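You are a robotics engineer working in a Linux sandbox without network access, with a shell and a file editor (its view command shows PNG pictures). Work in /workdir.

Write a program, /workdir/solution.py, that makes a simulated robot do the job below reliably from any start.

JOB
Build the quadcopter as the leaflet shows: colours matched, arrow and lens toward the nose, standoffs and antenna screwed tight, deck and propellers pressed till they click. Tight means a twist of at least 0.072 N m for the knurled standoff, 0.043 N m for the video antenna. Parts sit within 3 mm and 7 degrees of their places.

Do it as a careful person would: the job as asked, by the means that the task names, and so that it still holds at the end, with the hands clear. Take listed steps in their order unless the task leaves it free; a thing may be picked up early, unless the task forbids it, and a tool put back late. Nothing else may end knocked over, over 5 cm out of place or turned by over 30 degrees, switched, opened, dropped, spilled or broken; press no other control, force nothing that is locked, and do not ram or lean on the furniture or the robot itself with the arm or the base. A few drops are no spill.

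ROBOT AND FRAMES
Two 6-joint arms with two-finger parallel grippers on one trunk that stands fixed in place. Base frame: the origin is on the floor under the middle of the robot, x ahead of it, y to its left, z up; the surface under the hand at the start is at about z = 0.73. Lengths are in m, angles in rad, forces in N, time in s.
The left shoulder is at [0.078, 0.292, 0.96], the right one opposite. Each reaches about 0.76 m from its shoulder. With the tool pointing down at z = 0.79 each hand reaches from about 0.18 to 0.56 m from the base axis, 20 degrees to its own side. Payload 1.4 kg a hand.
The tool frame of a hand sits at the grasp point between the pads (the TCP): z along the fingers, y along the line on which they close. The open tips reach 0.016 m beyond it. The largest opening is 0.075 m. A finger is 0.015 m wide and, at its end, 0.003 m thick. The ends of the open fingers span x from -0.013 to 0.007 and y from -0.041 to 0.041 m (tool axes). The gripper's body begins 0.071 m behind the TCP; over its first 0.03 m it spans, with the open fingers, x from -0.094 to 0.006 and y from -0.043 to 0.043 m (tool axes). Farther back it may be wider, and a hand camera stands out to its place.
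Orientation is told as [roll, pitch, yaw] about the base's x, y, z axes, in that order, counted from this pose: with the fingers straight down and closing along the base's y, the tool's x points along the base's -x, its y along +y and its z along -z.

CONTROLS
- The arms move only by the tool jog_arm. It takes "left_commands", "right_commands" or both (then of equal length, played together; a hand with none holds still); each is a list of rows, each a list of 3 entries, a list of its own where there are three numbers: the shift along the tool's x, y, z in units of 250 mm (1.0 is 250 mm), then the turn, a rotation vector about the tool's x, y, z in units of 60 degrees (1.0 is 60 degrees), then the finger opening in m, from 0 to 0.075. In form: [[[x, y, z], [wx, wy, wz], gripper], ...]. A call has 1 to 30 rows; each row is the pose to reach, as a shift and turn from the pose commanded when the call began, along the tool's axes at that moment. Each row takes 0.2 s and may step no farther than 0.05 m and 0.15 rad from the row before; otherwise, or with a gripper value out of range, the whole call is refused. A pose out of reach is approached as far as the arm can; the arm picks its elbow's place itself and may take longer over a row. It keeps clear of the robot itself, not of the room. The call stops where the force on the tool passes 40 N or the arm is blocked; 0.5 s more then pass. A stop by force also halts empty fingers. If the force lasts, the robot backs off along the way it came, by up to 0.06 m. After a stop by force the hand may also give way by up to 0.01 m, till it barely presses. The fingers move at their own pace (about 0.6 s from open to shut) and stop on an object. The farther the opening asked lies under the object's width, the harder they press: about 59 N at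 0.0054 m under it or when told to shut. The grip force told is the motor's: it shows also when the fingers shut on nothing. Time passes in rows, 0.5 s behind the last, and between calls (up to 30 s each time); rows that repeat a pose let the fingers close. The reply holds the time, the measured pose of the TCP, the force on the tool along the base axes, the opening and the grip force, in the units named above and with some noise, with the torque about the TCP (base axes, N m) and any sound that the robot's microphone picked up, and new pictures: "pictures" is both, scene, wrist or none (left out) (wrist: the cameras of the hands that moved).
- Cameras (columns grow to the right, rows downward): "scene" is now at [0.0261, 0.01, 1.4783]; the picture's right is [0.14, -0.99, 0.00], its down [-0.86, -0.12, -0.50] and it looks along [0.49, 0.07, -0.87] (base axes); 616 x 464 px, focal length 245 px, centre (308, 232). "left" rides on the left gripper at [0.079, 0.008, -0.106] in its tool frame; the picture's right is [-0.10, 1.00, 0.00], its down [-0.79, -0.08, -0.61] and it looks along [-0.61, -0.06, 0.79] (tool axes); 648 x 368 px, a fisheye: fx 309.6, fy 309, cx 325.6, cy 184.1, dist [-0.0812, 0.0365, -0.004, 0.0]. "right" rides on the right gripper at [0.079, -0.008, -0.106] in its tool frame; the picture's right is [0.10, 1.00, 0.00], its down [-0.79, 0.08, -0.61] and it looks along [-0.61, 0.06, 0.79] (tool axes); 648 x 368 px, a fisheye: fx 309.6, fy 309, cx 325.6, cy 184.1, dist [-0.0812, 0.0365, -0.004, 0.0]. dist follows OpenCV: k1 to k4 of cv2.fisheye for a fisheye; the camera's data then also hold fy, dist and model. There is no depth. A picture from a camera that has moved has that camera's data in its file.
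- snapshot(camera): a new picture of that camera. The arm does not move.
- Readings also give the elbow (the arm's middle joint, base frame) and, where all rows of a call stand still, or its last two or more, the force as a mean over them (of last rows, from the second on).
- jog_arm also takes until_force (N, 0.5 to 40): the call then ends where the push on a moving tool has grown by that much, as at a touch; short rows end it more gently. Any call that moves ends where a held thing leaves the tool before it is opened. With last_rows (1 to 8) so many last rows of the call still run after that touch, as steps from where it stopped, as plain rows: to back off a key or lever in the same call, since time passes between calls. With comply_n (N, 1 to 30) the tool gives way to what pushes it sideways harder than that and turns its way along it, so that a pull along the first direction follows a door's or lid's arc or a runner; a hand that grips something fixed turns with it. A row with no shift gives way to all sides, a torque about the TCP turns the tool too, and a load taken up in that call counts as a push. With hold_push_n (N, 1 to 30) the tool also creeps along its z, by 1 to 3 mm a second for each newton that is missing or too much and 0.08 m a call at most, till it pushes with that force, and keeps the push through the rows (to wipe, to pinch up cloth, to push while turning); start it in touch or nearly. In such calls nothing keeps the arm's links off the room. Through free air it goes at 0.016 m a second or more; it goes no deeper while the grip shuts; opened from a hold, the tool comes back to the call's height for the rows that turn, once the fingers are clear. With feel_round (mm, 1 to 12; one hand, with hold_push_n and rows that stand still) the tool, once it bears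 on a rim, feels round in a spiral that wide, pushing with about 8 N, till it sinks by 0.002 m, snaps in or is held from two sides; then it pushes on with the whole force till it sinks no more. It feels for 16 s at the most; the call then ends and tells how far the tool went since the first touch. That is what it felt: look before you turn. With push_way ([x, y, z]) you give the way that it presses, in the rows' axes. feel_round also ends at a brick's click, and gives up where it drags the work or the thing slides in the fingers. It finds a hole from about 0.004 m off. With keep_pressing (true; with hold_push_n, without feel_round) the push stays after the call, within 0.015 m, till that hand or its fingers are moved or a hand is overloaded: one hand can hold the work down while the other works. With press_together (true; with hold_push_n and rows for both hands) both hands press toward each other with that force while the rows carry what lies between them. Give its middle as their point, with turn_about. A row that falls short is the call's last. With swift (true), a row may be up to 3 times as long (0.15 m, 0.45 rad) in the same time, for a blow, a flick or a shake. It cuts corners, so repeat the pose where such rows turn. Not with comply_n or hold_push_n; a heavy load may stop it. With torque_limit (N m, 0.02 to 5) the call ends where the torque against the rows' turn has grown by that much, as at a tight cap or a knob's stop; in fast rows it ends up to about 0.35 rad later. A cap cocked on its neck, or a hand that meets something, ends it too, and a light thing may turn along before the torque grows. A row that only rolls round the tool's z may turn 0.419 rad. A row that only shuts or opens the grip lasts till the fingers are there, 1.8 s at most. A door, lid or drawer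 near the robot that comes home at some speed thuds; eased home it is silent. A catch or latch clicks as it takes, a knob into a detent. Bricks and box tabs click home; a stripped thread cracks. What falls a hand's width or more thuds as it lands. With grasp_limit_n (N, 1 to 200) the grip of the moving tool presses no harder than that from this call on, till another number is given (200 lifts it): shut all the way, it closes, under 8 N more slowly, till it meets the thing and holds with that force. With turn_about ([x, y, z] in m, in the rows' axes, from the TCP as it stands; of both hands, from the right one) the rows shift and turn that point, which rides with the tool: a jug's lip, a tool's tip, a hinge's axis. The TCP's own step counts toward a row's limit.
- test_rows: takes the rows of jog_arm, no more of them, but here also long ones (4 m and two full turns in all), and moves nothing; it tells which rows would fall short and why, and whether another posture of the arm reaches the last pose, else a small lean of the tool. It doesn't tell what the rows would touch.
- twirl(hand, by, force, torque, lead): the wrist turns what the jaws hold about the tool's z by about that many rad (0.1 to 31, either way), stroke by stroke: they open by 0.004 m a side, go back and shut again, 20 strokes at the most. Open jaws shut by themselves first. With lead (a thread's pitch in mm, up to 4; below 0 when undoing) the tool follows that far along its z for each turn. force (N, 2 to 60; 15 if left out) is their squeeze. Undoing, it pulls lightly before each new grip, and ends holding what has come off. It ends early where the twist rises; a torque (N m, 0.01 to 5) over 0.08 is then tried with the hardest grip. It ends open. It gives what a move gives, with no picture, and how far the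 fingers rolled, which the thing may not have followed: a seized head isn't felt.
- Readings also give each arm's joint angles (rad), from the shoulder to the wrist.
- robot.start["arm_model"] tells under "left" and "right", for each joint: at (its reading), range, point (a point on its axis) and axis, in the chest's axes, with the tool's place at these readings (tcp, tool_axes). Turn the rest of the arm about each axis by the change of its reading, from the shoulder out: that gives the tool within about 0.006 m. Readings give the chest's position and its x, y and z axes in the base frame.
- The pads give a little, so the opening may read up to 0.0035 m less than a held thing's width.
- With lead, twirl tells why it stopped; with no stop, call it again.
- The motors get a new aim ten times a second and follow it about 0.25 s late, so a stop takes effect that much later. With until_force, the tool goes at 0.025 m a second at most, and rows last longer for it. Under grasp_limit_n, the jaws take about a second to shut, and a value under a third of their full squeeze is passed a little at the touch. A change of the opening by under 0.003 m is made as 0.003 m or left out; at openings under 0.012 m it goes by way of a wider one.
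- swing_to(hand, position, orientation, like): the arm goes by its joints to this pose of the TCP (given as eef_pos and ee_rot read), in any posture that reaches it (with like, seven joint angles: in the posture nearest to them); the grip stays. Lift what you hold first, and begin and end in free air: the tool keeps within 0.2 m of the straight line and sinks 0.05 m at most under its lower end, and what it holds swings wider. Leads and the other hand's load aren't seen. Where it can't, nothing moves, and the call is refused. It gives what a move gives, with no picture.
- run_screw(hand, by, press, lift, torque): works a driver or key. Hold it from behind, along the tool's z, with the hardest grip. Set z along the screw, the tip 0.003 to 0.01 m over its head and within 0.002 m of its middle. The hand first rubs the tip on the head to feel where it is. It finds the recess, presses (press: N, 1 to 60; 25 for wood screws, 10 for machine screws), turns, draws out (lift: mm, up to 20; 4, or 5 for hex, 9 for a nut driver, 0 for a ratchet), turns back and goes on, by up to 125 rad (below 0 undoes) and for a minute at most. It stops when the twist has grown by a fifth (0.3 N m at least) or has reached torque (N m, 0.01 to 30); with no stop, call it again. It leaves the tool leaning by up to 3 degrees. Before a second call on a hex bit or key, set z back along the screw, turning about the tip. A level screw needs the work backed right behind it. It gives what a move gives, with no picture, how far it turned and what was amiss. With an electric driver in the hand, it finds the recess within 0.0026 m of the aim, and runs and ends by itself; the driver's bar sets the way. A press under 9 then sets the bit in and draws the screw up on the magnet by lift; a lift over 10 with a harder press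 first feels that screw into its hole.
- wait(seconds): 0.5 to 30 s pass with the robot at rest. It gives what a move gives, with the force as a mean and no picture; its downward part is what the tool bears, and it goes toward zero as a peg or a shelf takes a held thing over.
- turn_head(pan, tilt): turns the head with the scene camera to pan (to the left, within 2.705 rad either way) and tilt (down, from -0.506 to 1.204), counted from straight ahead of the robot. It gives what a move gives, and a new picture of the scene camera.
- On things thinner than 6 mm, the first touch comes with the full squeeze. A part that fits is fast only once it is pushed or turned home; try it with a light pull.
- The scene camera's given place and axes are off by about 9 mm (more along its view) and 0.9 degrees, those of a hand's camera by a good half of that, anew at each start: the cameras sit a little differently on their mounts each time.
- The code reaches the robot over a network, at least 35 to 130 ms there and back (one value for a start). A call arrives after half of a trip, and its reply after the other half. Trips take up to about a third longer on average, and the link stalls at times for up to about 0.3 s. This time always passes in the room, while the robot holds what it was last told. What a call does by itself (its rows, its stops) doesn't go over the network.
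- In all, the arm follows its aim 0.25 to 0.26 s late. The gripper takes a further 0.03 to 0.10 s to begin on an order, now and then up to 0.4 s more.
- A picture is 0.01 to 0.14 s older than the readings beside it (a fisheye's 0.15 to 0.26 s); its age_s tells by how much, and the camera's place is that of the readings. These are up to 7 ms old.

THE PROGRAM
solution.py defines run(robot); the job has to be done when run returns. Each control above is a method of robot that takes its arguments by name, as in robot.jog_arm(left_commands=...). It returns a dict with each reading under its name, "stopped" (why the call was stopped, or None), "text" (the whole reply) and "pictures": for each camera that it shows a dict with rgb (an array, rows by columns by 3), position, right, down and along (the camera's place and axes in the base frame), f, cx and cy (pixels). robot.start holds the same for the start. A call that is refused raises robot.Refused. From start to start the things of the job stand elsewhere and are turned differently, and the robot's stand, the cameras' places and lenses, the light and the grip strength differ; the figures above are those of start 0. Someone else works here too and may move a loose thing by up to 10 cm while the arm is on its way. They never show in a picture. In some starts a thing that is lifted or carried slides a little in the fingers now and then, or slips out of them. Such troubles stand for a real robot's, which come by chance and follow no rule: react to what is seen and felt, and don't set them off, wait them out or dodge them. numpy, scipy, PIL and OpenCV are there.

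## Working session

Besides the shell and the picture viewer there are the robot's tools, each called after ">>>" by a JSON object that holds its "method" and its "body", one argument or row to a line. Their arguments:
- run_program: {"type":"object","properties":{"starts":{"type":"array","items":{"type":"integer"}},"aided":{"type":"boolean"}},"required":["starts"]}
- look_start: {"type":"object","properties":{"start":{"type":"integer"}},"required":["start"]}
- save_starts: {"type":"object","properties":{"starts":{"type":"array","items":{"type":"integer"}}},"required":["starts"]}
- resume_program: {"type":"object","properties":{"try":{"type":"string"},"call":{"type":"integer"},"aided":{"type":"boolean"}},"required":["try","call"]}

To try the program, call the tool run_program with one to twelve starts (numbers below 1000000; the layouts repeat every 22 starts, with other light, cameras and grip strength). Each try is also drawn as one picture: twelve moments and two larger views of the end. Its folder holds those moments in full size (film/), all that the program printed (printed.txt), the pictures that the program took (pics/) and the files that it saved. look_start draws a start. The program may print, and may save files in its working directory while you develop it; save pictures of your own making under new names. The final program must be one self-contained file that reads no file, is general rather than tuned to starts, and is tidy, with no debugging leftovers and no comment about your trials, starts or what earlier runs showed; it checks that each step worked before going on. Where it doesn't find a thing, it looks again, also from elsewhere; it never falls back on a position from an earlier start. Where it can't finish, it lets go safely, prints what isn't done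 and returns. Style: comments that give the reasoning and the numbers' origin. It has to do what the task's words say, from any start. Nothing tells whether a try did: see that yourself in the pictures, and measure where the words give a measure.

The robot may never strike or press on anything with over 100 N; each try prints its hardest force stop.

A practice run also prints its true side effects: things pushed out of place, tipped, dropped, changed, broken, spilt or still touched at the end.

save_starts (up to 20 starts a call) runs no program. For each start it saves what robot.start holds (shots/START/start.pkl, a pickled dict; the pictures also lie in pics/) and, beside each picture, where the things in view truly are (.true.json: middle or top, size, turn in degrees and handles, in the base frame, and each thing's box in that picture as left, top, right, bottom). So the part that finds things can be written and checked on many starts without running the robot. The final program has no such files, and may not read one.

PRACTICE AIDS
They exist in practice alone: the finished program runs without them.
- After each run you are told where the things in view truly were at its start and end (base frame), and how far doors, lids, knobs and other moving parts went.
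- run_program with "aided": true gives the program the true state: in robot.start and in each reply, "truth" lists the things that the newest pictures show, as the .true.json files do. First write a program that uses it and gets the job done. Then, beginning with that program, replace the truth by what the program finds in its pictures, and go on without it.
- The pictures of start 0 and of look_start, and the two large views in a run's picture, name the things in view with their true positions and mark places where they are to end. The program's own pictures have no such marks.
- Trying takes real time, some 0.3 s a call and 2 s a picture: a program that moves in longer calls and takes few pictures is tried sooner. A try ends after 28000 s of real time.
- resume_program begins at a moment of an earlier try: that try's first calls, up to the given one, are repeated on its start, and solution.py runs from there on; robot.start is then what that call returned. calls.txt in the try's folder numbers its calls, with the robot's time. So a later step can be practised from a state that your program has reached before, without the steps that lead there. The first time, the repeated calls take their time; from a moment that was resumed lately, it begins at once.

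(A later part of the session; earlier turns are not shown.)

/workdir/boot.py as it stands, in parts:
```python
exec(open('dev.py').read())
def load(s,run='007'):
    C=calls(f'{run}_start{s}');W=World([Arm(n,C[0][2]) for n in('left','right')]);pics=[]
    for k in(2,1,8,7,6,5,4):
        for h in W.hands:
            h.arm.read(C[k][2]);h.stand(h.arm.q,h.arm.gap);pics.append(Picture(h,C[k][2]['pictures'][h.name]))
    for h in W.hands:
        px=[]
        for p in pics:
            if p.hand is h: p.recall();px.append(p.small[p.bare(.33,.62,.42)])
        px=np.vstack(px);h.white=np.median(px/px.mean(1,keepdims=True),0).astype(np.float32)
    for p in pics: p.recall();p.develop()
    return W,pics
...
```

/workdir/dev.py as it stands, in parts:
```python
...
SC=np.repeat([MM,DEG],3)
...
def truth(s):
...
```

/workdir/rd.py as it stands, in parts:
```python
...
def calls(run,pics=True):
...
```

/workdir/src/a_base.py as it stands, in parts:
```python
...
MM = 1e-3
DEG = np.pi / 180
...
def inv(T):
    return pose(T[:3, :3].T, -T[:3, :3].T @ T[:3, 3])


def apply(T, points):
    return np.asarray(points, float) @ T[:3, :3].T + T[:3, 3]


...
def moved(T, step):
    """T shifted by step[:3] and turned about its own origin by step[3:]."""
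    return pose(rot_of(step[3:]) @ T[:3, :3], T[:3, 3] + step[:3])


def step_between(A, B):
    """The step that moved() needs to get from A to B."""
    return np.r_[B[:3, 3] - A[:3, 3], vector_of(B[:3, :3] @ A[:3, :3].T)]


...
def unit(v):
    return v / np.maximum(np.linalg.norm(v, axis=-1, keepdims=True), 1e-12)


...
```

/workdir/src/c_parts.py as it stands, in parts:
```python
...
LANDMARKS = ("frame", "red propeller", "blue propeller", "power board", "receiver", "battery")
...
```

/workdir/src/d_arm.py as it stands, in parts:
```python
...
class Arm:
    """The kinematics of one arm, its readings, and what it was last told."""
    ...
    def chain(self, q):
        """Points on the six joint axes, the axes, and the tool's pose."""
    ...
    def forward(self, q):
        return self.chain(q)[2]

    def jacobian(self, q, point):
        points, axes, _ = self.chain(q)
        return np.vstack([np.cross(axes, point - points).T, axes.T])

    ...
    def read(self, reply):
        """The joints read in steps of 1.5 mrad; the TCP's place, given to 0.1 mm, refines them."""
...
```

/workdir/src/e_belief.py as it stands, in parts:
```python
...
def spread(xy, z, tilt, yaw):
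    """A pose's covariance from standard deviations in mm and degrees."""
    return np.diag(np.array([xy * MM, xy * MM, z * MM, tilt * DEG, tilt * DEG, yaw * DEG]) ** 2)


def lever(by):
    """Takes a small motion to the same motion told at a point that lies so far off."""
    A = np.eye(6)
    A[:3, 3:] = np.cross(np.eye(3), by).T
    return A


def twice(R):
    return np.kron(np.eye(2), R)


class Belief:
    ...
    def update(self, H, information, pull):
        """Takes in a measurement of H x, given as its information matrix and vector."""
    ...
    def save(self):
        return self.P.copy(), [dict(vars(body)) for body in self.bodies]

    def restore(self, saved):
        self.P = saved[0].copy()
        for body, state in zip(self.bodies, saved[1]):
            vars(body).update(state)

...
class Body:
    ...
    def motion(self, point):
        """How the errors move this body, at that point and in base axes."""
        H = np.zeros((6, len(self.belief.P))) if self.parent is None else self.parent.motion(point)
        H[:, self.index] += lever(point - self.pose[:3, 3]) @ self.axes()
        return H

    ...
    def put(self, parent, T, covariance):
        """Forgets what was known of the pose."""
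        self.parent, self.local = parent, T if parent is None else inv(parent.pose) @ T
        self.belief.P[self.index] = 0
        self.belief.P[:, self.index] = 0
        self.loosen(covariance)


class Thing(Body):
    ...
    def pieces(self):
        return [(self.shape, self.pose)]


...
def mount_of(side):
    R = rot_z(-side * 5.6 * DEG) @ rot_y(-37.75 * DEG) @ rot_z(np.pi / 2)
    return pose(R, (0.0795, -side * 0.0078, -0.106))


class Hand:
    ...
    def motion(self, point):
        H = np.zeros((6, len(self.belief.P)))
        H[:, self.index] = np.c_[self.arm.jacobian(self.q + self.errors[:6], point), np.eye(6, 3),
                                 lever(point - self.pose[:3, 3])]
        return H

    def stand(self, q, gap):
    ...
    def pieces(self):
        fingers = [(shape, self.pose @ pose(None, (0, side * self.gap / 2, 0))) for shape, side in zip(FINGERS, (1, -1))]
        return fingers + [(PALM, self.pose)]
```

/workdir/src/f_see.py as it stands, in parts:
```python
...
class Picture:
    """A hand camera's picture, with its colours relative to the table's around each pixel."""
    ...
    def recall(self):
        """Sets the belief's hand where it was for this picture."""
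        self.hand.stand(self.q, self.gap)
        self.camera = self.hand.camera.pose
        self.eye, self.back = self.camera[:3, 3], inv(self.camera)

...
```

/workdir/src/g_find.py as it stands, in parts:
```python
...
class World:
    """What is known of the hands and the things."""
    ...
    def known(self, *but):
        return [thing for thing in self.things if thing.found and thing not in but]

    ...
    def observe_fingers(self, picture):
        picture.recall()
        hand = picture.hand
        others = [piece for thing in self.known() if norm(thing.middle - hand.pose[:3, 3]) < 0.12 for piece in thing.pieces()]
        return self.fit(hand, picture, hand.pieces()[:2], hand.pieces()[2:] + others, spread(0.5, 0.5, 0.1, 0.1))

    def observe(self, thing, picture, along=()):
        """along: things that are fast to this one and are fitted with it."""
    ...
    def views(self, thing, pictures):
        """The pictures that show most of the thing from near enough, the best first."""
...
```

>>> {"method": "run_program", "body": {
  "starts": [44,45,46,47,48,49,57,58,59,60,61,62]
}}

```text
start 44: the program ran to its end; ended at 28 s after 32 calls; force stops 0; side effects: none; picture: runs/009_start44/film.png
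truly, at the start (base frame, m): quadcopter frame middle [0.419, 0.08, 0.745], turned -93.0 degrees; red motor arm middle [0.675, 0.516, 0.748], turned 172.0 degrees; blue motor arm middle [0.349, 0.376, 0.748], turned -159.0 degrees; red motor arm middle [0.476, 0.194, 0.748], turned 89.0 degrees; blue motor arm middle [0.64, 0.387, 0.748], turned 4.0 degrees; arm clamp plate middle [0.364, 0.192, 0.743], turned 51.0 degrees; green power board middle [0.322, -0.055, 0.734], turned -119.0 degrees; flight controller middle [0.627, -0.334, 0.736], turned 48.0 degrees; nose camera middle [0.604, 0.027, 0.741], turned 72.0 degrees; radio receiver middle [0.455, -0.052, 0.739], turned 136.0 degrees; small flight battery middle [0.298, -0.157, 0.743], turned 56.0 degrees; red propeller middle [0.353, 0.442, 0.739], turned -4.0 degrees; blue propeller middle [0.344, 0.529, 0.739], turned -45.0 degrees; red propeller middle [0.476, 0.395, 0.739], turned -121.0 degrees; blue propeller middle [0.649, 0.464, 0.739], turned 177.0 degrees; knurled standoff middle [0.659, -0.233, 0.736], turned -136.0 degrees
truly, at the end (base frame, m): quadcopter frame middle [0.419, 0.08, 0.745], turned -93.0 degrees; red motor arm middle [0.675, 0.516, 0.748], turned 172.0 degrees; blue motor arm middle [0.349, 0.376, 0.748], turned -159.0 degrees; red motor arm middle [0.476, 0.194, 0.748], turned 89.0 degrees; blue motor arm middle [0.64, 0.387, 0.748], turned 4.0 degrees; arm clamp plate middle [0.364, 0.192, 0.743], turned 51.0 degrees; green power board middle [0.322, -0.055, 0.734], turned -119.0 degrees; flight controller middle [0.627, -0.334, 0.736], turned 48.0 degrees; nose camera middle [0.604, 0.027, 0.741], turned 72.0 degrees; radio receiver middle [0.455, -0.052, 0.739],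 turned 136.0 degrees; small flight battery middle [0.298, -0.157, 0.743], turned 56.0 degrees; red propeller middle [0.353, 0.442, 0.739], turned -4.0 degrees; blue propeller middle [0.344, 0.529, 0.739], turned -45.0 degrees; red propeller middle [0.476, 0.395, 0.739], turned -121.0 degrees; blue propeller middle [0.649, 0.464, 0.739], turned 177.0 degrees; knurled standoff middle [0.659, -0.233, 0.736], turned -136.0 degrees

start 45: the program ran to its end; ended at 28 s after 33 calls; force stops 0; side effects: none; picture: runs/009_start45/film.png
truly, at the start (base frame, m): quadcopter frame middle [0.317, -0.045, 0.745], turned 61.0 degrees; red motor arm middle [0.215, 0.145, 0.748], turned 107.0 degrees; blue motor arm middle [0.426, 0.26, 0.754], turned 97.0 degrees; red motor arm middle [0.448, 0.41, 0.748], turned 115.0 degrees; blue motor arm middle [0.581, 0.315, 0.748], turned 179.0 degrees; arm clamp plate middle [0.196, -0.348, 0.743], turned 145.0 degrees; green power board middle [0.487, -0.093, 0.734], turned -47.0 degrees; flight controller middle [0.281, -0.334, 0.736], turned 178.0 degrees; nose camera middle [0.665, -0.41, 0.741], turned 132.0 degrees; radio receiver middle [0.555, -0.29, 0.739], turned -17.0 degrees; small flight battery middle [0.418, -0.343, 0.743], turned -78.0 degrees; red propeller middle [0.326, 0.329, 0.739], turned -18.0 degrees; blue propeller middle [0.209, 0.326, 0.739], turned -100.0 degrees; red propeller middle [0.347, 0.104, 0.739], turned 12.0 degrees; blue propeller middle [0.508, 0.078, 0.739], turned -173.0 degrees; knurled standoff middle [0.567, -0.182, 0.736], turned 179.0 degrees
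truly, at the end (base frame, m): quadcopter frame middle [0.317, -0.045, 0.745], turned 61.0 degrees; red motor arm middle [0.215, 0.145, 0.748], turned 107.0 degrees; blue motor arm middle [0.426, 0.26, 0.754], turned 97.0 degrees; red motor arm middle [0.448, 0.41, 0.748], turned 115.0 degrees; blue motor arm middle [0.581, 0.315, 0.748], turned 179.0 degrees; arm clamp plate middle [0.196, -0.348, 0.743], turned 145.0 degrees; green power board middle [0.487, -0.093, 0.734], turned -47.0 degrees; flight controller middle [0.281, -0.334, 0.736], turned 178.0 degrees; nose camera middle [0.665, -0.41, 0.741], turned 132.0 degrees; radio receiver middle [0.555, -0.29, 0.739], turned -17.0 degrees; small flight battery middle [0.418, -0.343, 0.743], turned -78.0 degrees; red propeller middle [0.326, 0.329, 0.739], turned -18.0 degrees; blue propeller middle [0.209, 0.326, 0.739], turned -100.0 degrees; red propeller middle [0.347, 0.104, 0.739], turned 12.0 degrees; blue propeller middle [0.508, 0.078, 0.739], turned -173.0 degrees; knurled standoff middle [0.567, -0.182, 0.736], turned 179.0 degrees

start 46: the program ran to its end; ended at 29 s after 34 calls; force stops 0; side effects: none; picture: runs/009_start46/film.png
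truly, at the start (base frame, m): quadcopter frame middle [0.354, -0.122, 0.745], turned -84.0 degrees; red motor arm middle [0.342, -0.018, 0.748], turned -176.0 degrees; blue motor arm middle [0.289, 0.095, 0.748], turned -68.0 degrees; red motor arm middle [0.21, 0.082, 0.748], turned 87.0 degrees; blue motor arm middle [0.622, 0.341, 0.748], turned -180.0 degrees; arm clamp plate middle [0.339, -0.319, 0.754], turned 8.0 degrees; green power board middle [0.188, -0.117, 0.734], turned 147.0 degrees; flight controller middle [0.325, -0.336, 0.736], turned -121.0 degrees; nose camera middle [0.474, -0.134, 0.741], turned -143.0 degrees; radio receiver middle [0.233, -0.237, 0.739], turned 90.0 degrees; small flight battery middle [0.481, -0.346, 0.743], turned -78.0 degrees; red propeller middle [0.204, 0.258, 0.739], turned 80.0 degrees; blue propeller middle [0.279, 0.442, 0.739], turned 175.0 degrees; red propeller middle [0.332, 0.374, 0.739], turned -165.0 degrees; blue propeller middle [0.426, 0.276, 0.739], turned -29.0 degrees; knurled standoff middle [0.561, -0.346, 0.736], turned 0.0 degrees
truly, at the end (base frame, m): quadcopter frame middle [0.354, -0.122, 0.745], turned -84.0 degrees; red motor arm middle [0.342, -0.018, 0.748], turned -176.0 degrees; blue motor arm middle [0.289, 0.095, 0.748], turned -68.0 degrees; red motor arm middle [0.21, 0.082, 0.748], turned 87.0 degrees; blue motor arm middle [0.622, 0.341, 0.748], turned -180.0 degrees; arm clamp plate middle [0.339, -0.319, 0.754], turned 8.0 degrees; green power board middle [0.188, -0.117, 0.734], turned 147.0 degrees; flight controller middle [0.325, -0.336, 0.736], turned -121.0 degrees; nose camera middle [0.474, -0.134, 0.741], turned -143.0 degrees; radio receiver middle [0.233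, -0.237, 0.739], turned 90.0 degrees; small flight battery middle [0.481, -0.346, 0.743], turned -78.0 degrees; red propeller middle [0.204, 0.258, 0.739], turned 80.0 degrees; blue propeller middle [0.279, 0.442, 0.739], turned 175.0 degrees; red propeller middle [0.332, 0.374, 0.739], turned -165.0 degrees; blue propeller middle [0.426, 0.276, 0.739], turned -29.0 degrees; knurled standoff middle [0.561, -0.346, 0.736], turned 0.0 degrees

start 47: the program ran to its end; ended at 29 s after 33 calls; force stops 0; side effects: none; picture: runs/009_start47/film.png
truly, at the start (base frame, m): quadcopter frame middle [0.324, -0.033, 0.745], turned 13.0 degrees; red motor arm middle [0.393, 0.335, 0.748], turned 148.0 degrees; blue motor arm middle [0.441, 0.477, 0.748], turned -20.0 degrees; red motor arm middle [0.309, 0.145, 0.748], turned -106.0 degrees; blue motor arm middle [0.684, 0.314, 0.748], turned 125.0 degrees; arm clamp plate middle [0.446, -0.137, 0.745], turned -74.0 degrees; green power board middle [0.628, -0.028, 0.734], turned 53.0 degrees; flight controller middle [0.533, 0.096, 0.736], turned -159.0 degrees; nose camera middle [0.635, -0.173, 0.741], turned 69.0 degrees; radio receiver middle [0.771, -0.391, 0.739], turned -28.0 degrees; small flight battery middle [0.541, -0.062, 0.743], turned 125.0 degrees; red propeller middle [0.517, 0.341, 0.739], turned -116.0 degrees; blue propeller middle [0.436, 0.12, 0.739], turned -115.0 degrees; red propeller middle [0.57, 0.192, 0.739], turned -173.0 degrees; blue propeller middle [0.658, 0.429, 0.739], turned 25.0 degrees; knurled standoff middle [0.367, -0.336, 0.736], turned -147.0 degrees
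truly, at the end (base frame, m): quadcopter frame middle [0.324, -0.033, 0.745], turned 13.0 degrees; red motor arm middle [0.393, 0.335, 0.748], turned 148.0 degrees; blue motor arm middle [0.441, 0.477, 0.748], turned -20.0 degrees; red motor arm middle [0.309, 0.145, 0.748], turned -106.0 degrees; blue motor arm middle [0.684, 0.314, 0.748], turned 125.0 degrees; arm clamp plate middle [0.446, -0.137, 0.745], turned -74.0 degrees; green power board middle [0.628, -0.028, 0.734], turned 53.0 degrees; flight controller middle [0.533, 0.096, 0.736], turned -159.0 degrees; nose camera middle [0.635, -0.173, 0.741], turned 69.0 degrees; radio receiver middle [0.771, -0.391, 0.739], turned -28.0 degrees; small flight battery middle [0.541, -0.062, 0.743], turned 125.0 degrees; red propeller middle [0.517, 0.341, 0.739], turned -116.0 degrees; blue propeller middle [0.436, 0.12, 0.739], turned -115.0 degrees; red propeller middle [0.57, 0.192, 0.739], turned -173.0 degrees; blue propeller middle [0.658, 0.429, 0.739], turned 25.0 degrees; knurled standoff middle [0.367, -0.336, 0.736], turned -147.0 degrees

start 48: the program ran to its end; ended at 28 s after 33 calls; force stops 0; side effects: none; picture: runs/009_start48/film.png
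truly, at the start (base frame, m): quadcopter frame middle [0.468, 0.097, 0.745], turned 85.0 degrees; red motor arm middle [0.628, 0.126, 0.748], turned -127.0 degrees; blue motor arm middle [0.676, 0.396, 0.748], turned -21.0 degrees; red motor arm middle [0.5, 0.365, 0.754], turned 84.0 degrees; blue motor arm middle [0.377, 0.195, 0.748], turned 10.0 degrees; arm clamp plate middle [0.507, -0.039, 0.743], turned -42.0 degrees; green power board middle [0.34, 0.057, 0.734], turned -165.0 degrees; flight controller middle [0.356, -0.326, 0.736], turned 88.0 degrees; nose camera middle [0.366, -0.253, 0.741], turned 38.0 degrees; radio receiver middle [0.426, -0.055, 0.739], turned 94.0 degrees; red propeller middle [0.391, 0.415, 0.739], turned -108.0 degrees; blue propeller middle [0.517, 0.536, 0.739], turned 97.0 degrees; red propeller middle [0.328, 0.321, 0.739], turned 99.0 degrees; blue propeller middle [0.745, 0.49, 0.739], turned 6.0 degrees; knurled standoff middle [0.457, -0.425, 0.736], turned -89.0 degrees; knurled standoff middle [0.339, -0.089, 0.736], turned 174.0 degrees
truly, at the end (base frame, m): quadcopter frame middle [0.468, 0.097, 0.745], turned 85.0 degrees; red motor arm middle [0.628, 0.126, 0.748], turned -127.0 degrees; blue motor arm middle [0.676, 0.396, 0.748], turned -21.0 degrees; red motor arm middle [0.5, 0.365, 0.754], turned 84.0 degrees; blue motor arm middle [0.377, 0.195, 0.748], turned 10.0 degrees; arm clamp plate middle [0.507, -0.039, 0.743], turned -42.0 degrees; green power board middle [0.34, 0.057, 0.734], turned -165.0 degrees; flight controller middle [0.356, -0.326, 0.736], turned 88.0 degrees; nose camera middle [0.366, -0.253, 0.741], turned 38.0 degrees; radio receiver middle [0.426, -0.055, 0.739], turned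 94.0 degrees; small flight battery middle [0.764, -0.342, 0.743], turned -125.0 degrees; red propeller middle [0.391, 0.415, 0.739], turned -108.0 degrees; blue propeller middle [0.517, 0.536, 0.739], turned 97.0 degrees; red propeller middle [0.328, 0.321, 0.739], turned 99.0 degrees; blue propeller middle [0.745, 0.49, 0.739], turned 6.0 degrees; knurled standoff middle [0.457, -0.425, 0.736], turned -89.0 degrees

start 49: the program ran to its end; ended at 29 s after 32 calls; force stops 0; side effects: none; picture: runs/009_start49/film.png
truly, at the start (base frame, m): quadcopter frame middle [0.315, -0.044, 0.745], turned 67.0 degrees; red motor arm middle [0.269, 0.102, 0.748], turned -130.0 degrees; blue motor arm middle [0.499, 0.143, 0.748], turned 170.0 degrees; red motor arm middle [0.349, 0.309, 0.748], turned -162.0 degrees; blue motor arm middle [0.548, 0.032, 0.748], turned -97.0 degrees; arm clamp plate middle [0.432, 0.067, 0.743], turned 91.0 degrees; green power board middle [0.224, -0.234, 0.734], turned -53.0 degrees; flight controller middle [0.562, -0.251, 0.736], turned -177.0 degrees; nose camera middle [0.664, -0.405, 0.741], turned 107.0 degrees; radio receiver middle [0.564, -0.088, 0.739], turned 178.0 degrees; small flight battery middle [0.273, -0.407, 0.743], turned 86.0 degrees; red propeller middle [0.627, 0.287, 0.739], turned 51.0 degrees; blue propeller middle [0.369, 0.431, 0.739], turned 173.0 degrees; red propeller middle [0.492, 0.024, 0.739], turned -92.0 degrees; blue propeller middle [0.229, 0.304, 0.739], turned 66.0 degrees; knurled standoff middle [0.498, -0.356, 0.736], turned -71.0 degrees
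truly, at the end (base frame, m): quadcopter frame middle [0.315, -0.044, 0.745], turned 67.0 degrees; red motor arm middle [0.269, 0.102, 0.748], turned -130.0 degrees; blue motor arm middle [0.499, 0.143, 0.748], turned 170.0 degrees; red motor arm middle [0.349, 0.309, 0.748], turned -162.0 degrees; blue motor arm middle [0.548, 0.032, 0.748], turned -97.0 degrees; arm clamp plate middle [0.432, 0.067, 0.743], turned 91.0 degrees; green power board middle [0.224, -0.234, 0.734], turned -53.0 degrees; flight controller middle [0.562, -0.251, 0.736], turned -177.0 degrees; nose camera middle [0.664, -0.405, 0.741], turned 107.0 degrees; radio receiver middle [0.564, -0.088, 0.739], turned 178.0 degrees; small flight battery middle [0.273, -0.407, 0.743], turned 86.0 degrees; red propeller middle [0.627, 0.287, 0.739], turned 51.0 degrees; blue propeller middle [0.369, 0.431, 0.739], turned 173.0 degrees; red propeller middle [0.492, 0.024, 0.739], turned -92.0 degrees; blue propeller middle [0.229, 0.304, 0.739], turned 66.0 degrees; knurled standoff middle [0.498, -0.356, 0.736], turned -71.0 degrees

start 57: the program ran to its end; ended at 27 s after 33 calls; force stops 0; side effects: none; picture: runs/009_start57/film.png
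truly, at the start (base frame, m): quadcopter frame middle [0.414, 0.174, 0.745], turned -171.0 degrees; red motor arm middle [0.297, 0.262, 0.748], turned 58.0 degrees; blue motor arm middle [0.343, 0.402, 0.748], turned 27.0 degrees; red motor arm middle [0.481, 0.359, 0.754], turned 99.0 degrees; blue motor arm middle [0.561, 0.187, 0.748], turned 49.0 degrees; arm clamp plate middle [0.374, -0.073, 0.745], turned -23.0 degrees; green power board middle [0.417, 0.026, 0.734], turned -81.0 degrees; flight controller middle [0.337, 0.025, 0.736], turned 66.0 degrees; nose camera middle [0.294, -0.034, 0.741], turned 51.0 degrees; radio receiver middle [0.468, 0.026, 0.739], turned -155.0 degrees; small flight battery middle [0.675, -0.3, 0.743], turned -18.0 degrees; red propeller middle [0.436, 0.534, 0.739], turned 171.0 degrees; blue propeller middle [0.722, 0.313, 0.739], turned 175.0 degrees; red propeller middle [0.298, 0.52, 0.739], turned -37.0 degrees; blue propeller middle [0.561, 0.484, 0.739], turned -5.0 degrees; knurled standoff middle [0.489, -0.253, 0.736], turned -110.0 degrees
truly, at the end (base frame, m): quadcopter frame middle [0.414, 0.174, 0.745], turned -171.0 degrees; red motor arm middle [0.297, 0.262, 0.748], turned 58.0 degrees; blue motor arm middle [0.343, 0.402, 0.748], turned 27.0 degrees; red motor arm middle [0.481, 0.359, 0.754], turned 99.0 degrees; blue motor arm middle [0.561, 0.187, 0.748], turned 49.0 degrees; arm clamp plate middle [0.374, -0.073, 0.745], turned -23.0 degrees; green power board middle [0.417, 0.026, 0.734], turned -81.0 degrees; flight controller middle [0.337, 0.025, 0.736], turned 66.0 degrees; nose camera middle [0.294, -0.034, 0.741], turned 51.0 degrees; radio receiver middle [0.468, 0.026, 0.739], turned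 -155.0 degrees; small flight battery middle [0.675, -0.3, 0.743], turned -18.0 degrees; red propeller middle [0.436, 0.534, 0.739], turned 171.0 degrees; blue propeller middle [0.722, 0.313, 0.739], turned 175.0 degrees; red propeller middle [0.298, 0.52, 0.739], turned -37.0 degrees; blue propeller middle [0.561, 0.484, 0.739], turned -5.0 degrees; knurled standoff middle [0.489, -0.253, 0.736], turned -110.0 degrees

start 58: the program ran to its end; ended at 28 s after 33 calls; force stops 0; side effects: none; picture: runs/009_start58/film.png
truly, at the start (base frame, m): quadcopter frame middle [0.492, 0.033, 0.745], turned -95.0 degrees; red motor arm middle [0.327, 0.328, 0.748], turned 158.0 degrees; blue motor arm middle [0.465, 0.306, 0.754], turned 89.0 degrees; red motor arm middle [0.331, 0.095, 0.748], turned 96.0 degrees; blue motor arm middle [0.559, 0.164, 0.748], turned -159.0 degrees; arm clamp plate middle [0.281, -0.083, 0.743], turned 13.0 degrees; green power board middle [0.543, -0.261, 0.734], turned 66.0 degrees; flight controller middle [0.33, -0.436, 0.736], turned -18.0 degrees; nose camera middle [0.419, -0.055, 0.741], turned 69.0 degrees; radio receiver middle [0.431, -0.273, 0.739], turned 3.0 degrees; small flight battery middle [0.333, -0.27, 0.743], turned 56.0 degrees; red propeller middle [0.37, 0.498, 0.739], turned 1.0 degrees; blue propeller middle [0.627, 0.316, 0.739], turned -6.0 degrees; red propeller middle [0.636, 0.399, 0.739], turned -18.0 degrees; blue propeller middle [0.439, 0.454, 0.739], turned 173.0 degrees; knurled standoff middle [0.437, -0.436, 0.736], turned 104.0 degrees
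truly, at the end (base frame, m): quadcopter frame middle [0.492, 0.033, 0.745], turned -95.0 degrees; red motor arm middle [0.327, 0.328, 0.748], turned 158.0 degrees; blue motor arm middle [0.465, 0.306, 0.754], turned 89.0 degrees; red motor arm middle [0.331, 0.095, 0.748], turned 96.0 degrees; blue motor arm middle [0.559, 0.164, 0.748], turned -159.0 degrees; arm clamp plate middle [0.281, -0.083, 0.743], turned 13.0 degrees; green power board middle [0.543, -0.261, 0.734], turned 66.0 degrees; flight controller middle [0.33, -0.436, 0.736], turned -18.0 degrees; nose camera middle [0.419, -0.055, 0.741], turned 69.0 degrees; radio receiver middle [0.431, -0.273, 0.739], turned 3.0 degrees; small flight battery middle [0.333, -0.27, 0.743], turned 56.0 degrees; red propeller middle [0.37, 0.498, 0.739], turned 1.0 degrees; blue propeller middle [0.627, 0.316, 0.739], turned -6.0 degrees; red propeller middle [0.636, 0.399, 0.739], turned -18.0 degrees; blue propeller middle [0.439, 0.454, 0.739], turned 173.0 degrees; knurled standoff middle [0.437, -0.436, 0.736], turned 104.0 degrees

start 59: the program ran to its end; ended at 28 s after 32 calls; force stops 0; side effects: none; picture: runs/009_start59/film.png
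truly, at the start (base frame, m): quadcopter frame middle [0.522, -0.003, 0.745], turned 81.0 degrees; red motor arm middle [0.319, -0.091, 0.748], turned 149.0 degrees; blue motor arm middle [0.495, 0.204, 0.754], turned 90.0 degrees; red motor arm middle [0.323, 0.231, 0.748], turned 42.0 degrees; blue motor arm middle [0.667, 0.206, 0.748], turned 3.0 degrees; arm clamp plate middle [0.377, -0.338, 0.752], turned 103.0 degrees; green power board middle [0.39, -0.355, 0.734], turned -90.0 degrees; flight controller middle [0.587, -0.173, 0.736], turned 116.0 degrees; nose camera middle [0.298, -0.205, 0.741], turned 58.0 degrees; radio receiver middle [0.657, -0.386, 0.739], turned -136.0 degrees; small flight battery middle [0.555, -0.401, 0.743], turned -27.0 degrees; red propeller middle [0.36, 0.331, 0.739], turned 16.0 degrees; blue propeller middle [0.377, 0.424, 0.739], turned 18.0 degrees; red propeller middle [0.525, 0.299, 0.739], turned -1.0 degrees; blue propeller middle [0.564, 0.36, 0.739], turned 15.0 degrees; knurled standoff middle [0.292, -0.505, 0.736], turned -82.0 degrees
truly, at the end (base frame, m): quadcopter frame middle [0.522, -0.003, 0.745], turned 81.0 degrees; red motor arm middle [0.319, -0.091, 0.748], turned 149.0 degrees; blue motor arm middle [0.495, 0.204, 0.754], turned 90.0 degrees; red motor arm middle [0.323, 0.231, 0.748], turned 42.0 degrees; blue motor arm middle [0.667, 0.206, 0.748], turned 3.0 degrees; arm clamp plate middle [0.377, -0.338, 0.752], turned 103.0 degrees; green power board middle [0.39, -0.355, 0.734], turned -90.0 degrees; flight controller middle [0.587, -0.173, 0.736], turned 116.0 degrees; nose camera middle [0.298, -0.205, 0.741], turned 58.0 degrees; radio receiver middle [0.657, -0.386, 0.739],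 turned -136.0 degrees; red propeller middle [0.36, 0.331, 0.739], turned 16.0 degrees; blue propeller middle [0.377, 0.424, 0.739], turned 18.0 degrees; red propeller middle [0.525, 0.299, 0.739], turned -1.0 degrees; blue propeller middle [0.564, 0.36, 0.739], turned 15.0 degrees; knurled standoff middle [0.292, -0.505, 0.736], turned -82.0 degrees; knurled standoff middle [0.313, -0.419, 0.736], turned 59.0 degrees

start 60: the program ran to its end; ended at 27 s after 32 calls; force stops 0; side effects: none; picture: runs/009_start60/film.png
truly, at the start (base frame, m): quadcopter frame middle [0.294, -0.031, 0.745], turned 10.0 degrees; red motor arm middle [0.563, 0.127, 0.748], turned 88.0 degrees; blue motor arm middle [0.259, 0.289, 0.748], turned 103.0 degrees; red motor arm middle [0.352, 0.151, 0.748], turned -17.0 degrees; blue motor arm middle [0.4, 0.332, 0.748], turned -6.0 degrees; arm clamp plate middle [0.256, -0.396, 0.75], turned -32.0 degrees; green power board middle [0.381, 0.007, 0.734], turned 119.0 degrees; flight controller middle [0.289, -0.368, 0.736], turned -87.0 degrees; nose camera middle [0.655, -0.434, 0.741], turned -81.0 degrees; radio receiver middle [0.298, -0.24, 0.739], turned -9.0 degrees; small flight battery middle [0.504, 0.009, 0.743], turned 33.0 degrees; red propeller middle [0.703, 0.418, 0.739], turned 17.0 degrees; blue propeller middle [0.355, 0.472, 0.739], turned -14.0 degrees; red propeller middle [0.54, 0.416, 0.739], turned 0.0 degrees; blue propeller middle [0.631, 0.276, 0.739], turned 126.0 degrees; knurled standoff middle [0.597, -0.363, 0.736], turned -17.0 degrees
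truly, at the end (base frame, m): quadcopter frame middle [0.294, -0.031, 0.745], turned 10.0 degrees; red motor arm middle [0.563, 0.127, 0.748], turned 88.0 degrees; blue motor arm middle [0.259, 0.289, 0.748], turned 103.0 degrees; red motor arm middle [0.352, 0.151, 0.748], turned -17.0 degrees; blue motor arm middle [0.4, 0.332, 0.748], turned -6.0 degrees; arm clamp plate middle [0.256, -0.396, 0.75], turned -32.0 degrees; green power board middle [0.381, 0.007, 0.734], turned 119.0 degrees; flight controller middle [0.289, -0.368, 0.736], turned -87.0 degrees; nose camera middle [0.655, -0.434, 0.741], turned -81.0 degrees; radio receiver middle [0.298, -0.24, 0.739], turned -9.0 degrees; small flight battery middle [0.504, 0.009, 0.743], turned 33.0 degrees; red propeller middle [0.703, 0.418, 0.739], turned 17.0 degrees; blue propeller middle [0.355, 0.472, 0.739], turned -14.0 degrees; red propeller middle [0.54, 0.416, 0.739], turned 0.0 degrees; blue propeller middle [0.631, 0.276, 0.739], turned 126.0 degrees; knurled standoff middle [0.597, -0.363, 0.736], turned -17.0 degrees

start 61: the program ran to its end; ended at 28 s after 32 calls; force stops 0; side effects: none; picture: runs/009_start61/film.png
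truly, at the start (base frame, m): quadcopter frame middle [0.381, 0.072, 0.745], turned -103.0 degrees; red motor arm middle [0.371, 0.201, 0.748], turned 16.0 degrees; blue motor arm middle [0.41, 0.376, 0.748], turned -144.0 degrees; red motor arm middle [0.547, 0.137, 0.748], turned -95.0 degrees; blue motor arm middle [0.505, 0.354, 0.754], turned 90.0 degrees; arm clamp plate middle [0.623, -0.275, 0.743], turned -93.0 degrees; green power board middle [0.252, -0.291, 0.734], turned -88.0 degrees; flight controller middle [0.475, -0.015, 0.736], turned -82.0 degrees; nose camera middle [0.512, -0.269, 0.741], turned -98.0 degrees; radio receiver middle [0.275, -0.375, 0.739], turned -100.0 degrees; small flight battery middle [0.508, -0.4, 0.743], turned -73.0 degrees; red propeller middle [0.688, 0.331, 0.739], turned 90.0 degrees; blue propeller middle [0.313, 0.432, 0.739], turned -89.0 degrees; red propeller middle [0.411, 0.479, 0.739], turned -179.0 degrees; blue propeller middle [0.527, 0.501, 0.739], turned 75.0 degrees; knurled standoff middle [0.282, -0.163, 0.736], turned -169.0 degrees
truly, at the end (base frame, m): quadcopter frame middle [0.381, 0.072, 0.745], turned -103.0 degrees; red motor arm middle [0.371, 0.201, 0.748], turned 16.0 degrees; blue motor arm middle [0.41, 0.376, 0.748], turned -144.0 degrees; red motor arm middle [0.547, 0.137, 0.748], turned -95.0 degrees; blue motor arm middle [0.505, 0.354, 0.754], turned 90.0 degrees; arm clamp plate middle [0.623, -0.275, 0.743], turned -93.0 degrees; green power board middle [0.252, -0.291, 0.734], turned -88.0 degrees; flight controller middle [0.475, -0.015, 0.736], turned -82.0 degrees; nose camera middle [0.512, -0.269, 0.741], turned -98.0 degrees; radio receiver middle [0.275, -0.375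, 0.739], turned -100.0 degrees; small flight battery middle [0.508, -0.4, 0.743], turned -73.0 degrees; red propeller middle [0.688, 0.331, 0.739], turned 90.0 degrees; blue propeller middle [0.313, 0.432, 0.739], turned -89.0 degrees; red propeller middle [0.411, 0.479, 0.739], turned -179.0 degrees; blue propeller middle [0.527, 0.501, 0.739], turned 75.0 degrees; knurled standoff middle [0.282, -0.163, 0.736], turned -169.0 degrees

start 62: the program ran to its end; ended at 29 s after 32 calls; force stops 0; side effects: none; picture: runs/009_start62/film.png
truly, at the start (base frame, m): quadcopter frame middle [0.557, -0.085, 0.745], turned 16.0 degrees; red motor arm middle [0.34, 0.056, 0.748], turned 7.0 degrees; blue motor arm middle [0.67, 0.272, 0.748], turned -174.0 degrees; red motor arm middle [0.389, 0.266, 0.748], turned 3.0 degrees; blue motor arm middle [0.555, 0.254, 0.754], turned 90.0 degrees; arm clamp plate middle [0.445, -0.193, 0.751], turned 175.0 degrees; green power board middle [0.402, -0.064, 0.734], turned -173.0 degrees; flight controller middle [0.391, -0.35, 0.736], turned 96.0 degrees; nose camera middle [0.554, -0.369, 0.741], turned -103.0 degrees; radio receiver middle [0.313, -0.113, 0.739], turned -87.0 degrees; small flight battery middle [0.654, -0.346, 0.743], turned 76.0 degrees; red propeller middle [0.394, 0.357, 0.739], turned -26.0 degrees; blue propeller middle [0.389, 0.459, 0.739], turned -166.0 degrees; red propeller middle [0.48, 0.119, 0.739], turned -9.0 degrees; blue propeller middle [0.678, 0.365, 0.739], turned -34.0 degrees; knurled standoff middle [0.338, -0.225, 0.736], turned 144.0 degrees
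truly, at the end (base frame, m): quadcopter frame middle [0.557, -0.085, 0.745], turned 16.0 degrees; red motor arm middle [0.34, 0.056, 0.748], turned 7.0 degrees; blue motor arm middle [0.67, 0.272, 0.748], turned -174.0 degrees; red motor arm middle [0.389, 0.266, 0.748], turned 3.0 degrees; blue motor arm middle [0.555, 0.254, 0.754], turned 90.0 degrees; arm clamp plate middle [0.445, -0.193, 0.751], turned 175.0 degrees; green power board middle [0.402, -0.064, 0.734], turned -173.0 degrees; flight controller middle [0.391, -0.35, 0.736], turned 96.0 degrees; nose camera middle [0.554, -0.369, 0.741], turned -103.0 degrees; radio receiver middle [0.313, -0.113, 0.739], turned -87.0 degrees; small flight battery middle [0.654, -0.346, 0.743], turned 76.0 degrees; red propeller middle [0.394, 0.357, 0.739], turned -26.0 degrees; blue propeller middle [0.389, 0.459, 0.739], turned -166.0 degrees; red propeller middle [0.48, 0.119, 0.739], turned -9.0 degrees; blue propeller middle [0.678, 0.365, 0.739], turned -34.0 degrees; knurled standoff middle [0.338, -0.225, 0.736], turned 144.0 degrees
```

```bash
cd /workdir && python3 - <<'E'
s=open('boot.py').read()
a=s.index('def load(');b=s.index('    for h in W.hands:\n        px=[]')
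s=s[:a]+'''S9=[44,45,46,47,48,49,57,58,59,60,61,62]
def load(s,run='009',n=16):
    C=calls(f'{run}_start{s}');W=World([Arm(n,C[0][2]) for n in('left','right')]);pics=[]
    for name,kw,r,*_ in C[1:]:
        if name=='snapshot':
            h=W.hands[kw['camera']=='right'];p=Picture(h,r['pictures'][h.name]);p.beside=W.hands[kw['camera']!='right'].pieces();pics.append(p)
            if len(pics)==n: break
        else:
            for h in W.hands: h.arm.read(r);h.stand(h.arm.q,h.arm.gap)
'''+s[b:]
s+='''
def anchor(W,s):
    left=list(W.things)
    for k,T,lean in truth(s):
        if not lean:
            t=next(t for t in left if t.kind==k);left.remove(t);t.put(None,T,spread(.4,.3,1.5 if 'prop' in k else .3,.4));t.found=True
'''
open('boot.py','w').write(s)
E
cat > t2.py <<'E'
exec(open('boot.py').read())
out={}
for s in map(int,sys.argv[2:]):
  W,pics=load(s);anchor(W,s);B=W.belief;order=sorted(W.known(),key=lambda t:t.kind not in LANDMARKS)
  for p in pics: W.observe_fingers(p)
  mounts=[h.camera.local.copy() for h in W.hands];sv=B.save()
  for p in pics:
    for t in order:
        if W.views(t,[p]): W.observe(t,p)
  st=B.save()
  for k,p in enumerate(pics):
    B.restore(st);B.P=sv[0].copy();h=p.hand;p.recall();B.P[h.index,h.index]*=2;i=h.index.stop;B.P[i-6:i,i-6:i]+=spread(10,10,1,1)
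    for t,state in zip(B.bodies,sv[1]):
        if isinstance(t,Thing): t.local=state['local']
    F=[(t,W.observe(t,p)) for t in order if W.views(t,[p])];p.recall();Hm=h.camera.motion(p.eye)
    out[s,k]=(h.name,p.q,p.camera.copy(),Hm@B.P@Hm.T,mounts[k%2],[f.quality for t,f in F])
pickle.dump(out,open(f'v/cam{sys.argv[1]}.pkl','wb'))
E
time (./py t2.py 0 44 45 46 47 48 49 & ./py t2.py 1 57 58 59 60 61 62; wait)
cat > t3.py <<'E'
exec(open('boot.py').read())
O=pickle.load(open('v/cam0.pkl','rb'));O.update(pickle.load(open('v/cam1.pkl','rb')))
st=calls('007_start0',False)[0][2]
from scipy.optimize import least_squares
for j,n in enumerate(('left','right')):
  RR=[];X=[];M=[];SD=[]
  for s in S9:
    a=Arm(n,st);D=[O[s,k] for k in range(j,16,2)];x=np.zeros(12);sd=np.r_[np.array([1,1,1,2,2,2])*DEG,np.full(3,.5*MM),np.full(3,.2*DEG)]
    def res(x): return np.array([step_between(a.forward(d[1]+x[:6])@moved(d[4],x[6:]),d[2]) for d in D])
    ok=np.array([sum(q>.55 for q in d[5])>=3 for d in D])
    Wt=[o*np.linalg.cholesky(np.linalg.inv(d[3]+spread(.7,.7,.2,.2))).T for d,o in zip(D,ok)]
    x=least_squares(lambda x:np.r_[np.concatenate([w@r for w,r in zip(Wt,res(x))]),x/sd],x,loss='soft_l1',x_scale=sd).x
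    r=res(x)/SC;r[~ok]=np.nan;RR.append(r);X.append(x[:6]/DEG);M.append(step_between(mount_of(a.side),D[0][4])/SC);SD.append([np.sqrt(d[3].diagonal())/SC for d in D])
  print(n,'offsets',np.mean(X,0),np.std(X,0),'mount',np.mean(M,0),np.std(M,0));print(np.c_[np.nanmean(RR,0),np.nanstd(RR,0),np.median(SD,0)].round(1))
E
./py t3.py
```

```text
left offsets [ 0.27 -0.39  0.45 -0.42  0.45 -0.42] [0.74 1.55 1.64 1.95 1.36 1.96] mount [-0.29 -0.52  0.24 -0.07  0.06  0.17] [3.53 3.13 3.45 0.29 0.29 0.39]
[[-0.2 -0.3 -0.9  0.2 -0.  -0.   0.8  1.7  1.4  0.2  0.1  0.1  0.7  0.7  0.4  0.1  0.1  0. ]
 [ 0.6 -0.8 -1.   0.4 -0.2  0.1  1.2  4.4  1.9  0.3  0.1  0.1  0.8  0.8  0.7  0.1  0.1  0.1]
 [ 0.2 -0.1 -0.1 -0.1 -0.3 -0.1  1.4  1.3  3.   0.1  0.2  0.   0.8  1.   0.9  0.1  0.1  0.1]
 [ 0.   1.   0.2 -0.1 -0.   0.1  0.9  1.5  0.4  0.1  0.1  0.   0.7  0.8  0.6  0.1  0.1  0.1]
 [ 0.1  0.7 -0.8 -0.  -0.1  0.2  2.2  0.8  2.1  0.1  0.3  0.1  1.3  0.9  0.7  0.2  0.2  0.1]
 [-0.8 -0.1 -0.4 -0.   0.2 -0.3  1.2  0.9  2.3  0.2  0.1  0.1  1.2  1.2  0.8  0.1  0.2  0.1]
 [-0.1 -1.1 -1.2  0.1  0.  -0.1  1.5  1.7  2.   0.1  0.1  0.1  1.3  1.5  1.   0.3  0.2  0.1]
 [-0.5  0.3  0.8 -0.1 -0.1  0.   0.7  1.3  1.8  0.2  0.2  0.1  1.   1.3  0.9  0.2  0.2  0.1]]
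right offsets [ 0.27  0.19 -0.02  0.16  0.75 -0.13] [0.53 1.55 1.74 2.13 1.32 1.67] mount [ 2.21 -1.73 -2.64  0.03  0.06 -0.13] [3.12 3.13 3.83 0.38 0.43 0.3 ]
[[ 0.5  0.2 -0.1 -0.2  0.   0.1  1.3  1.6  1.2  0.2  0.1  0.1  1.   0.7  0.7  0.1  0.2  0.1]
 [ 0.5  0.3 -1.  -0.4 -0.2 -0.1  1.9  3.3  1.4  0.3  0.2  0.1  0.9  0.9  0.9  0.1  0.2  0.1]
 [ 0.1  0.2 -1.2  0.2 -0.3  0.1  1.1  2.3  2.9  0.2  0.2  0.1  1.1  1.3  1.3  0.2  0.2  0.1]
 [-0.6 -0.  -0.4  0.1 -0.2 -0.1  0.9  2.   0.9  0.1  0.2  0.1  1.2  1.   1.   0.1  0.2  0.1]
 [ 0.9  0.2  0.9 -0.1  0.1 -0.1  3.3  2.   2.3  0.3  0.5  0.2  2.   1.3  1.3  0.2  0.3  0.1]
 [-0.2  0.4  0.2  0.1  0.2  0.2  2.5  1.4  2.7  0.1  0.3  0.1  1.7  1.1  1.2  0.2  0.3  0.1]
 [ 0.7 -4.2  2.2  0.9  0.2  0.1  2.8  3.2  2.3  0.3  0.3  0.2  4.4  4.2  2.6  0.7  0.6  0.3]
 [ 0.6 -2.8  2.6  0.5  0.   0.   1.8  2.9  2.8  0.5  0.4  0.1  2.9  2.8  1.9  0.4  0.5  0.2]]
real	0m59.235s
user	1m43.719s
sys	0m7.757s
```

```bash
cd /workdir && cat > t3.py <<'E'
exec(open('boot.py').read())
O=pickle.load(open('v/cam0.pkl','rb'));O.update(pickle.load(open('v/cam1.pkl','rb')))
st=calls('007_start0',False)[0][2]
def grav(a,q):
    P,ax,T=a.chain(q);com=[(P[1]+P[2])/2,(P[2]+P[3])/2,P[4],apply(T,[-.03,0,-.1])];m=[1.5,1,.4,.7]
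    return np.array([sum(mm*np.cross(c-P[j],[0,0,-9.8])@ax[j] for i,(c,mm) in enumerate(zip(com,m)) if i+1>=min(j,4)) for j in range(6)])
data=[]
for j,n in enumerate(('left','right')):
  for s in S9:
    a=Arm(n,st);rows=[]
    for d in [O[s,k] for k in range(j,16,2)]:
        if sum(q>.55 for q in d[5])<3: continue
        q=d[1];T=a.forward(q)@d[4];p=T[:3,3];J=a.jacobian(q,p);P,ax,Tt=a.chain(q);Z=np.zeros(3)
        F=dict(off=J,mount=twice(Tt[:3,:3]),shift=np.eye(6,3),tilt=lever(p-a.base)[:,3:5],
          link=np.array([np.r_[unit(P[k+1]-P[k]),Z] for k in(1,2,3)]).T,gain=J*(q-[.2,.3,1.5,1.3,1.57,.3]),
          skew=np.array([lever(p-P[k])[:,3:]@np.cross(ax[k],u) for k in (1,2,3) for u in(unit(P[k+1]-P[k]),)]).T,flex=(J*grav(a,q))[:,1:4],
          gain1=(J*(q-.2))[:,:1],gain2=(J*(q-.3))[:,1:2],gain3=(J*(q-1.5))[:,2:3],gain6=(J*(q-.3))[:,5:])
        C=dict(flex=(J*grav(a,q))[:,1:4],mount=twice(Tt[:3,:3])*np.tile([1,a.side,1,a.side,1,a.side],(6,1)),shift=np.eye(6,3)*[1,a.side,1],tilt=lever(p-a.base)[:,3:5]*[a.side,1])
        rows.append((step_between(T,d[2]),d[3],F,C))
    data.append(rows)
from scipy.linalg import block_diag
def nll(sd,common,sway):
    A=0;b=0;c=0
    for rows in data:
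        y=np.concatenate([r[0] for r in rows]);S=block_diag(*[r[1]+spread(sway[0],sway[0],sway[1],sway[1]) for r in rows])
        for k,v in sd.items(): H=np.vstack([r[2][k] for r in rows])*v;S=S+H@H.T
        Si=np.linalg.inv(S);c+=y@Si@y+np.linalg.slogdet(S)[1]
        if common: G=np.vstack([np.hstack([r[3][k] for k in common]) for r in rows]);A=A+G.T@Si@G;b=b+G.T@Si@y
    if common: x=np.linalg.solve(A,b);return c-x@b,x,np.sqrt(np.linalg.inv(A).diagonal())
    return c,0,0
base=dict(off=np.array([.7,1.5,1.5,2,1.5,2])*DEG,mount=np.repeat([.5*MM,.3*DEG],3));n0=nll(base,[],(.8,.2))[0]
for com in(['flex'],['mount'],['shift'],['tilt'],['flex','shift','tilt']):
    c,x,e=nll(base,com,(.8,.2));print(com,round(c-n0),x*1e3,e*1e3)
n1=nll(base,['flex'],(.8,.2))[0]
for k,vs in dict(shift=(1e-3,3e-3,6e-3),tilt=(.002,.005,.01),link=(1e-3,3e-3,6e-3),gain=(.003,.01,.02),skew=(.002,.005,.01),flex=(.001,.003),gain1=(.003,.01,.02),gain2=(.003,.01,.02),gain3=(.003,.01,.02),gain6=(.003,.01)).items(): print(k,[round(nll({**base,k:v},['flex'],(.8,.2))[0]-n1) for v in vs])
print([(sw,round(nll(base,['flex'],sw)[0]-n1)) for sw in((.4,.2),(1.5,.2),(.8,.1),(.8,.05),(1.5,.1))])
E
./py t3.py
```

```text
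['flex'] -61 [ 0.4   0.39 18.67] [0.12 1.37 3.27]
['mount'] -21 [ 0.48 -0.33  0.42  1.29 -4.51 -2.61] [0.19 0.89 0.94 1.21 1.19 7.12]
['shift'] -21 [-0.07  0.61 -3.  ] [0.24 0.27 0.78]
['tilt'] -184 [ -1.98 -14.09] [0.9  1.17]
['flex', 'shift', 'tilt'] -289 [  1.01  -0.06  12.51   0.93   0.06  -2.69  -1.24 -16.29] [0.15 1.79 3.9  0.27 0.28 1.23 0.94 1.2 ]
shift [-639, -1228, -1298]
tilt [-31, -98, -131]
link [-318, -636, -658]
gain [-206, -334, -286]
skew [-2, -1, 17]
flex [-233, -259]
gain1 [-55, -122, -114]
gain2 [-126, -283, -293]
gain3 [-101, -155, -137]
gain6 [19, 64]
[((0.4, 0.2), 983), ((1.5, 0.2), -568), ((0.8, 0.1), 488), ((0.8, 0.05), 1433), ((1.5, 0.1), -364)]
```

```bash
cd /workdir && python3 - <<'E'
s=open('t3.py').read();s=s[:s.index('base=dict')]+'''
base=dict(off=np.array([.7,1.5,1.5,2,1.5,2])*DEG,mount=np.repeat([.5*MM,.3*DEG],3),shift=5e-3);sw=(.6,.12);n0=nll(base,[],sw)[0]
for com in(['flex'],['mount'],['shift'],['tilt'],['flex','tilt'],['flex','shift','tilt','mount']):
    c,x,e=nll(base,com,sw);print(com,round(c-n0),x*1e3,e*1e3)
com=['flex','tilt'];n1=nll(base,com,sw)[0]
for k,vs in dict(shift=([5e-3,5e-3,1e-3],[5e-3,5e-3,1e-2],[1e-2,1e-2,5e-3],[3e-3,3e-3,3e-3]),tilt=(.002,.005,.01),link=(1e-3,3e-3,6e-3),gain=(.003,.01,.02),skew=(.002,.005,.01),flex=(.001,.003),off=[np.array(v)*DEG for v in([.3,.3,.3,2,1.5,2],[.6,.6,.6,2,1.5,2],[.3,.6,1,2,1.5,2],[1,1,1,2,1.5,2])],mount=[np.repeat([a*MM,b*DEG],3) for a,b in((.2,.3),(1,.3),(.5,.15),(.5,.5))]).items(): print(k,[round(nll({**base,k:np.array(v)},com,sw)[0]-n1) for v in vs])
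print([(sw,round(nll(base,com,sw)[0]-n1)) for sw in((.3,.12),(1,.12),(.6,.06),(.6,.2),(.3,.06))])
'''
open('t3.py','w').write(s)
E
./py t3.py
```

```text
['flex'] -113 [ 0.64  0.02 14.96] [0.11 1.52 2.7 ]
['mount'] -80 [ 1.01 -1.12 -4.47  0.63 -5.59 -6.47] [0.19 0.89 1.13 1.16 1.15 7.12]
['shift'] -16 [ 1.23  0.4  -4.65] [1.04 1.05 1.23]
['tilt'] -376 [ -1.79 -14.6 ] [0.65 0.84]
['flex', 'tilt'] -534 [  0.76   1.68  16.63  -1.55 -15.76] [0.11 1.53 2.71 0.65 0.84]
['flex', 'shift', 'tilt', 'mount'] -564 [  0.88   1.11   2.96   2.09   0.15  -9.2   -1.61 -15.03   0.19  -0.99  -7.64   0.92  -2.71  -6.88] [0.12 1.7  4.41 1.05 1.05 2.34 0.66 0.87 0.2  0.89 2.09 1.17 1.16 7.12]
shift [-12, 21, 4, 76]
tilt [-8, -3, 31]
link [11, 62, 126]
gain [46, 184, 302]
skew [-2, 8, 41]
flex [33, 83]
off [-85, -64, -49, -20]
mount [3, 6, -31, 43]
[((0.3, 0.12), -22), ((1, 0.12), 105), ((0.6, 0.06), 143), ((0.6, 0.2), 123), ((0.3, 0.06), 252)]
```

```bash
cd /workdir && python3 - <<'E'
s=open('t3.py').read();s=s[:s.index('base=dict')].replace("C=dict(flex=","C=dict(off=J[:,1:4],f2=(J*grav(a,q))[:,1:2],f3=(J*grav(a,q))[:,2:3],f4=(J*grav(a,q))[:,3:4],g2=(J*q)[:,1:2],ty=lever(p-a.base)[:,4:5],sz=np.eye(6)[:,2:3],flex=")+'''
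base=dict(off=np.array([.3,.3,.3,2,1.5,2])*DEG,mount=np.repeat([.5*MM,.15*DEG],3),shift=np.array([5e-3,5e-3,2e-3]));sw=(.4,.12);n0=nll(base,[],sw)[0]
for com in(['ty'],['ty','off'],['ty','f2'],['ty','f2','f3'],['ty','f2','f3','f4'],['ty','f2','off'],['ty','g2','off'],['ty','f2','off','sz'],['ty','f2','off','shift','mount']):
    c,x,e=nll(base,com,sw);print(com,round(c-n0),x*1e3,e*1e3)
com=['ty','f2','off','sz'];n1=nll(base,com,sw)[0]
for k,vs in dict(shift=([5e-3,5e-3,1e-3],[5e-3,5e-3,4e-3],[7e-3,7e-3,2e-3]),tilt=(.002,.005,.01),off=[np.array(v)*DEG for v in([.15,.15,.15,2,1.5,2],[.5,.3,.3,2,1.5,2],[.3,.5,.5,2,1.5,2])]).items(): print(k,[round(nll({**base,k:np.array(v)},com,sw)[0]-n1) for v in vs])
print(grav(a,q))
'''
open('t3.py','w').write(s)
E
./py t3.py
```

```text
['ty'] -365 [-12.38] [0.65]
['ty', 'off'] -442 [-15.95  12.7   -0.75   2.35] [0.77 1.46 1.92 7.28]
['ty', 'f2'] -569 [-16.05   1.06] [0.7  0.07]
['ty', 'f2', 'f3'] -589 [-16.49   1.07   2.32] [0.7  0.07 0.51]
['ty', 'f2', 'f3', 'f4'] -658 [-16.23   0.89   2.93  16.92] [0.7  0.08 0.51 2.04]
['ty', 'f2', 'off'] -580 [-16.54   1.07   0.99   5.95   0.96] [0.77 0.09 1.77 2.01 7.28]
['ty', 'g2', 'off'] -580 [-16.52   7.73   5.15   5.94   0.95] [0.77 0.66 1.59 2.01 7.28]
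['ty', 'f2', 'off', 'sz'] -647 [-16.63   1.08   0.2  -12.38  19.9   -6.64] [0.77 0.09 1.77 3.01 7.64 0.81]
['ty', 'f2', 'off', 'shift', 'mount'] -710 [-15.92   0.96   1.56   6.27   0.64   2.03   0.44 -10.73   0.11  -1.07  -9.14   1.22  -2.41  -8.15] [0.79 0.1  1.81 4.43 8.36 1.04 1.04 1.01 0.18 0.88 1.45 0.68 0.68 7.  ]
shift [2, 12, -8]
tilt [-14, -5, 35]
off [44, -9, 20]
[ 0.    4.16  3.9  -0.03  0.09 -0.  ]
```

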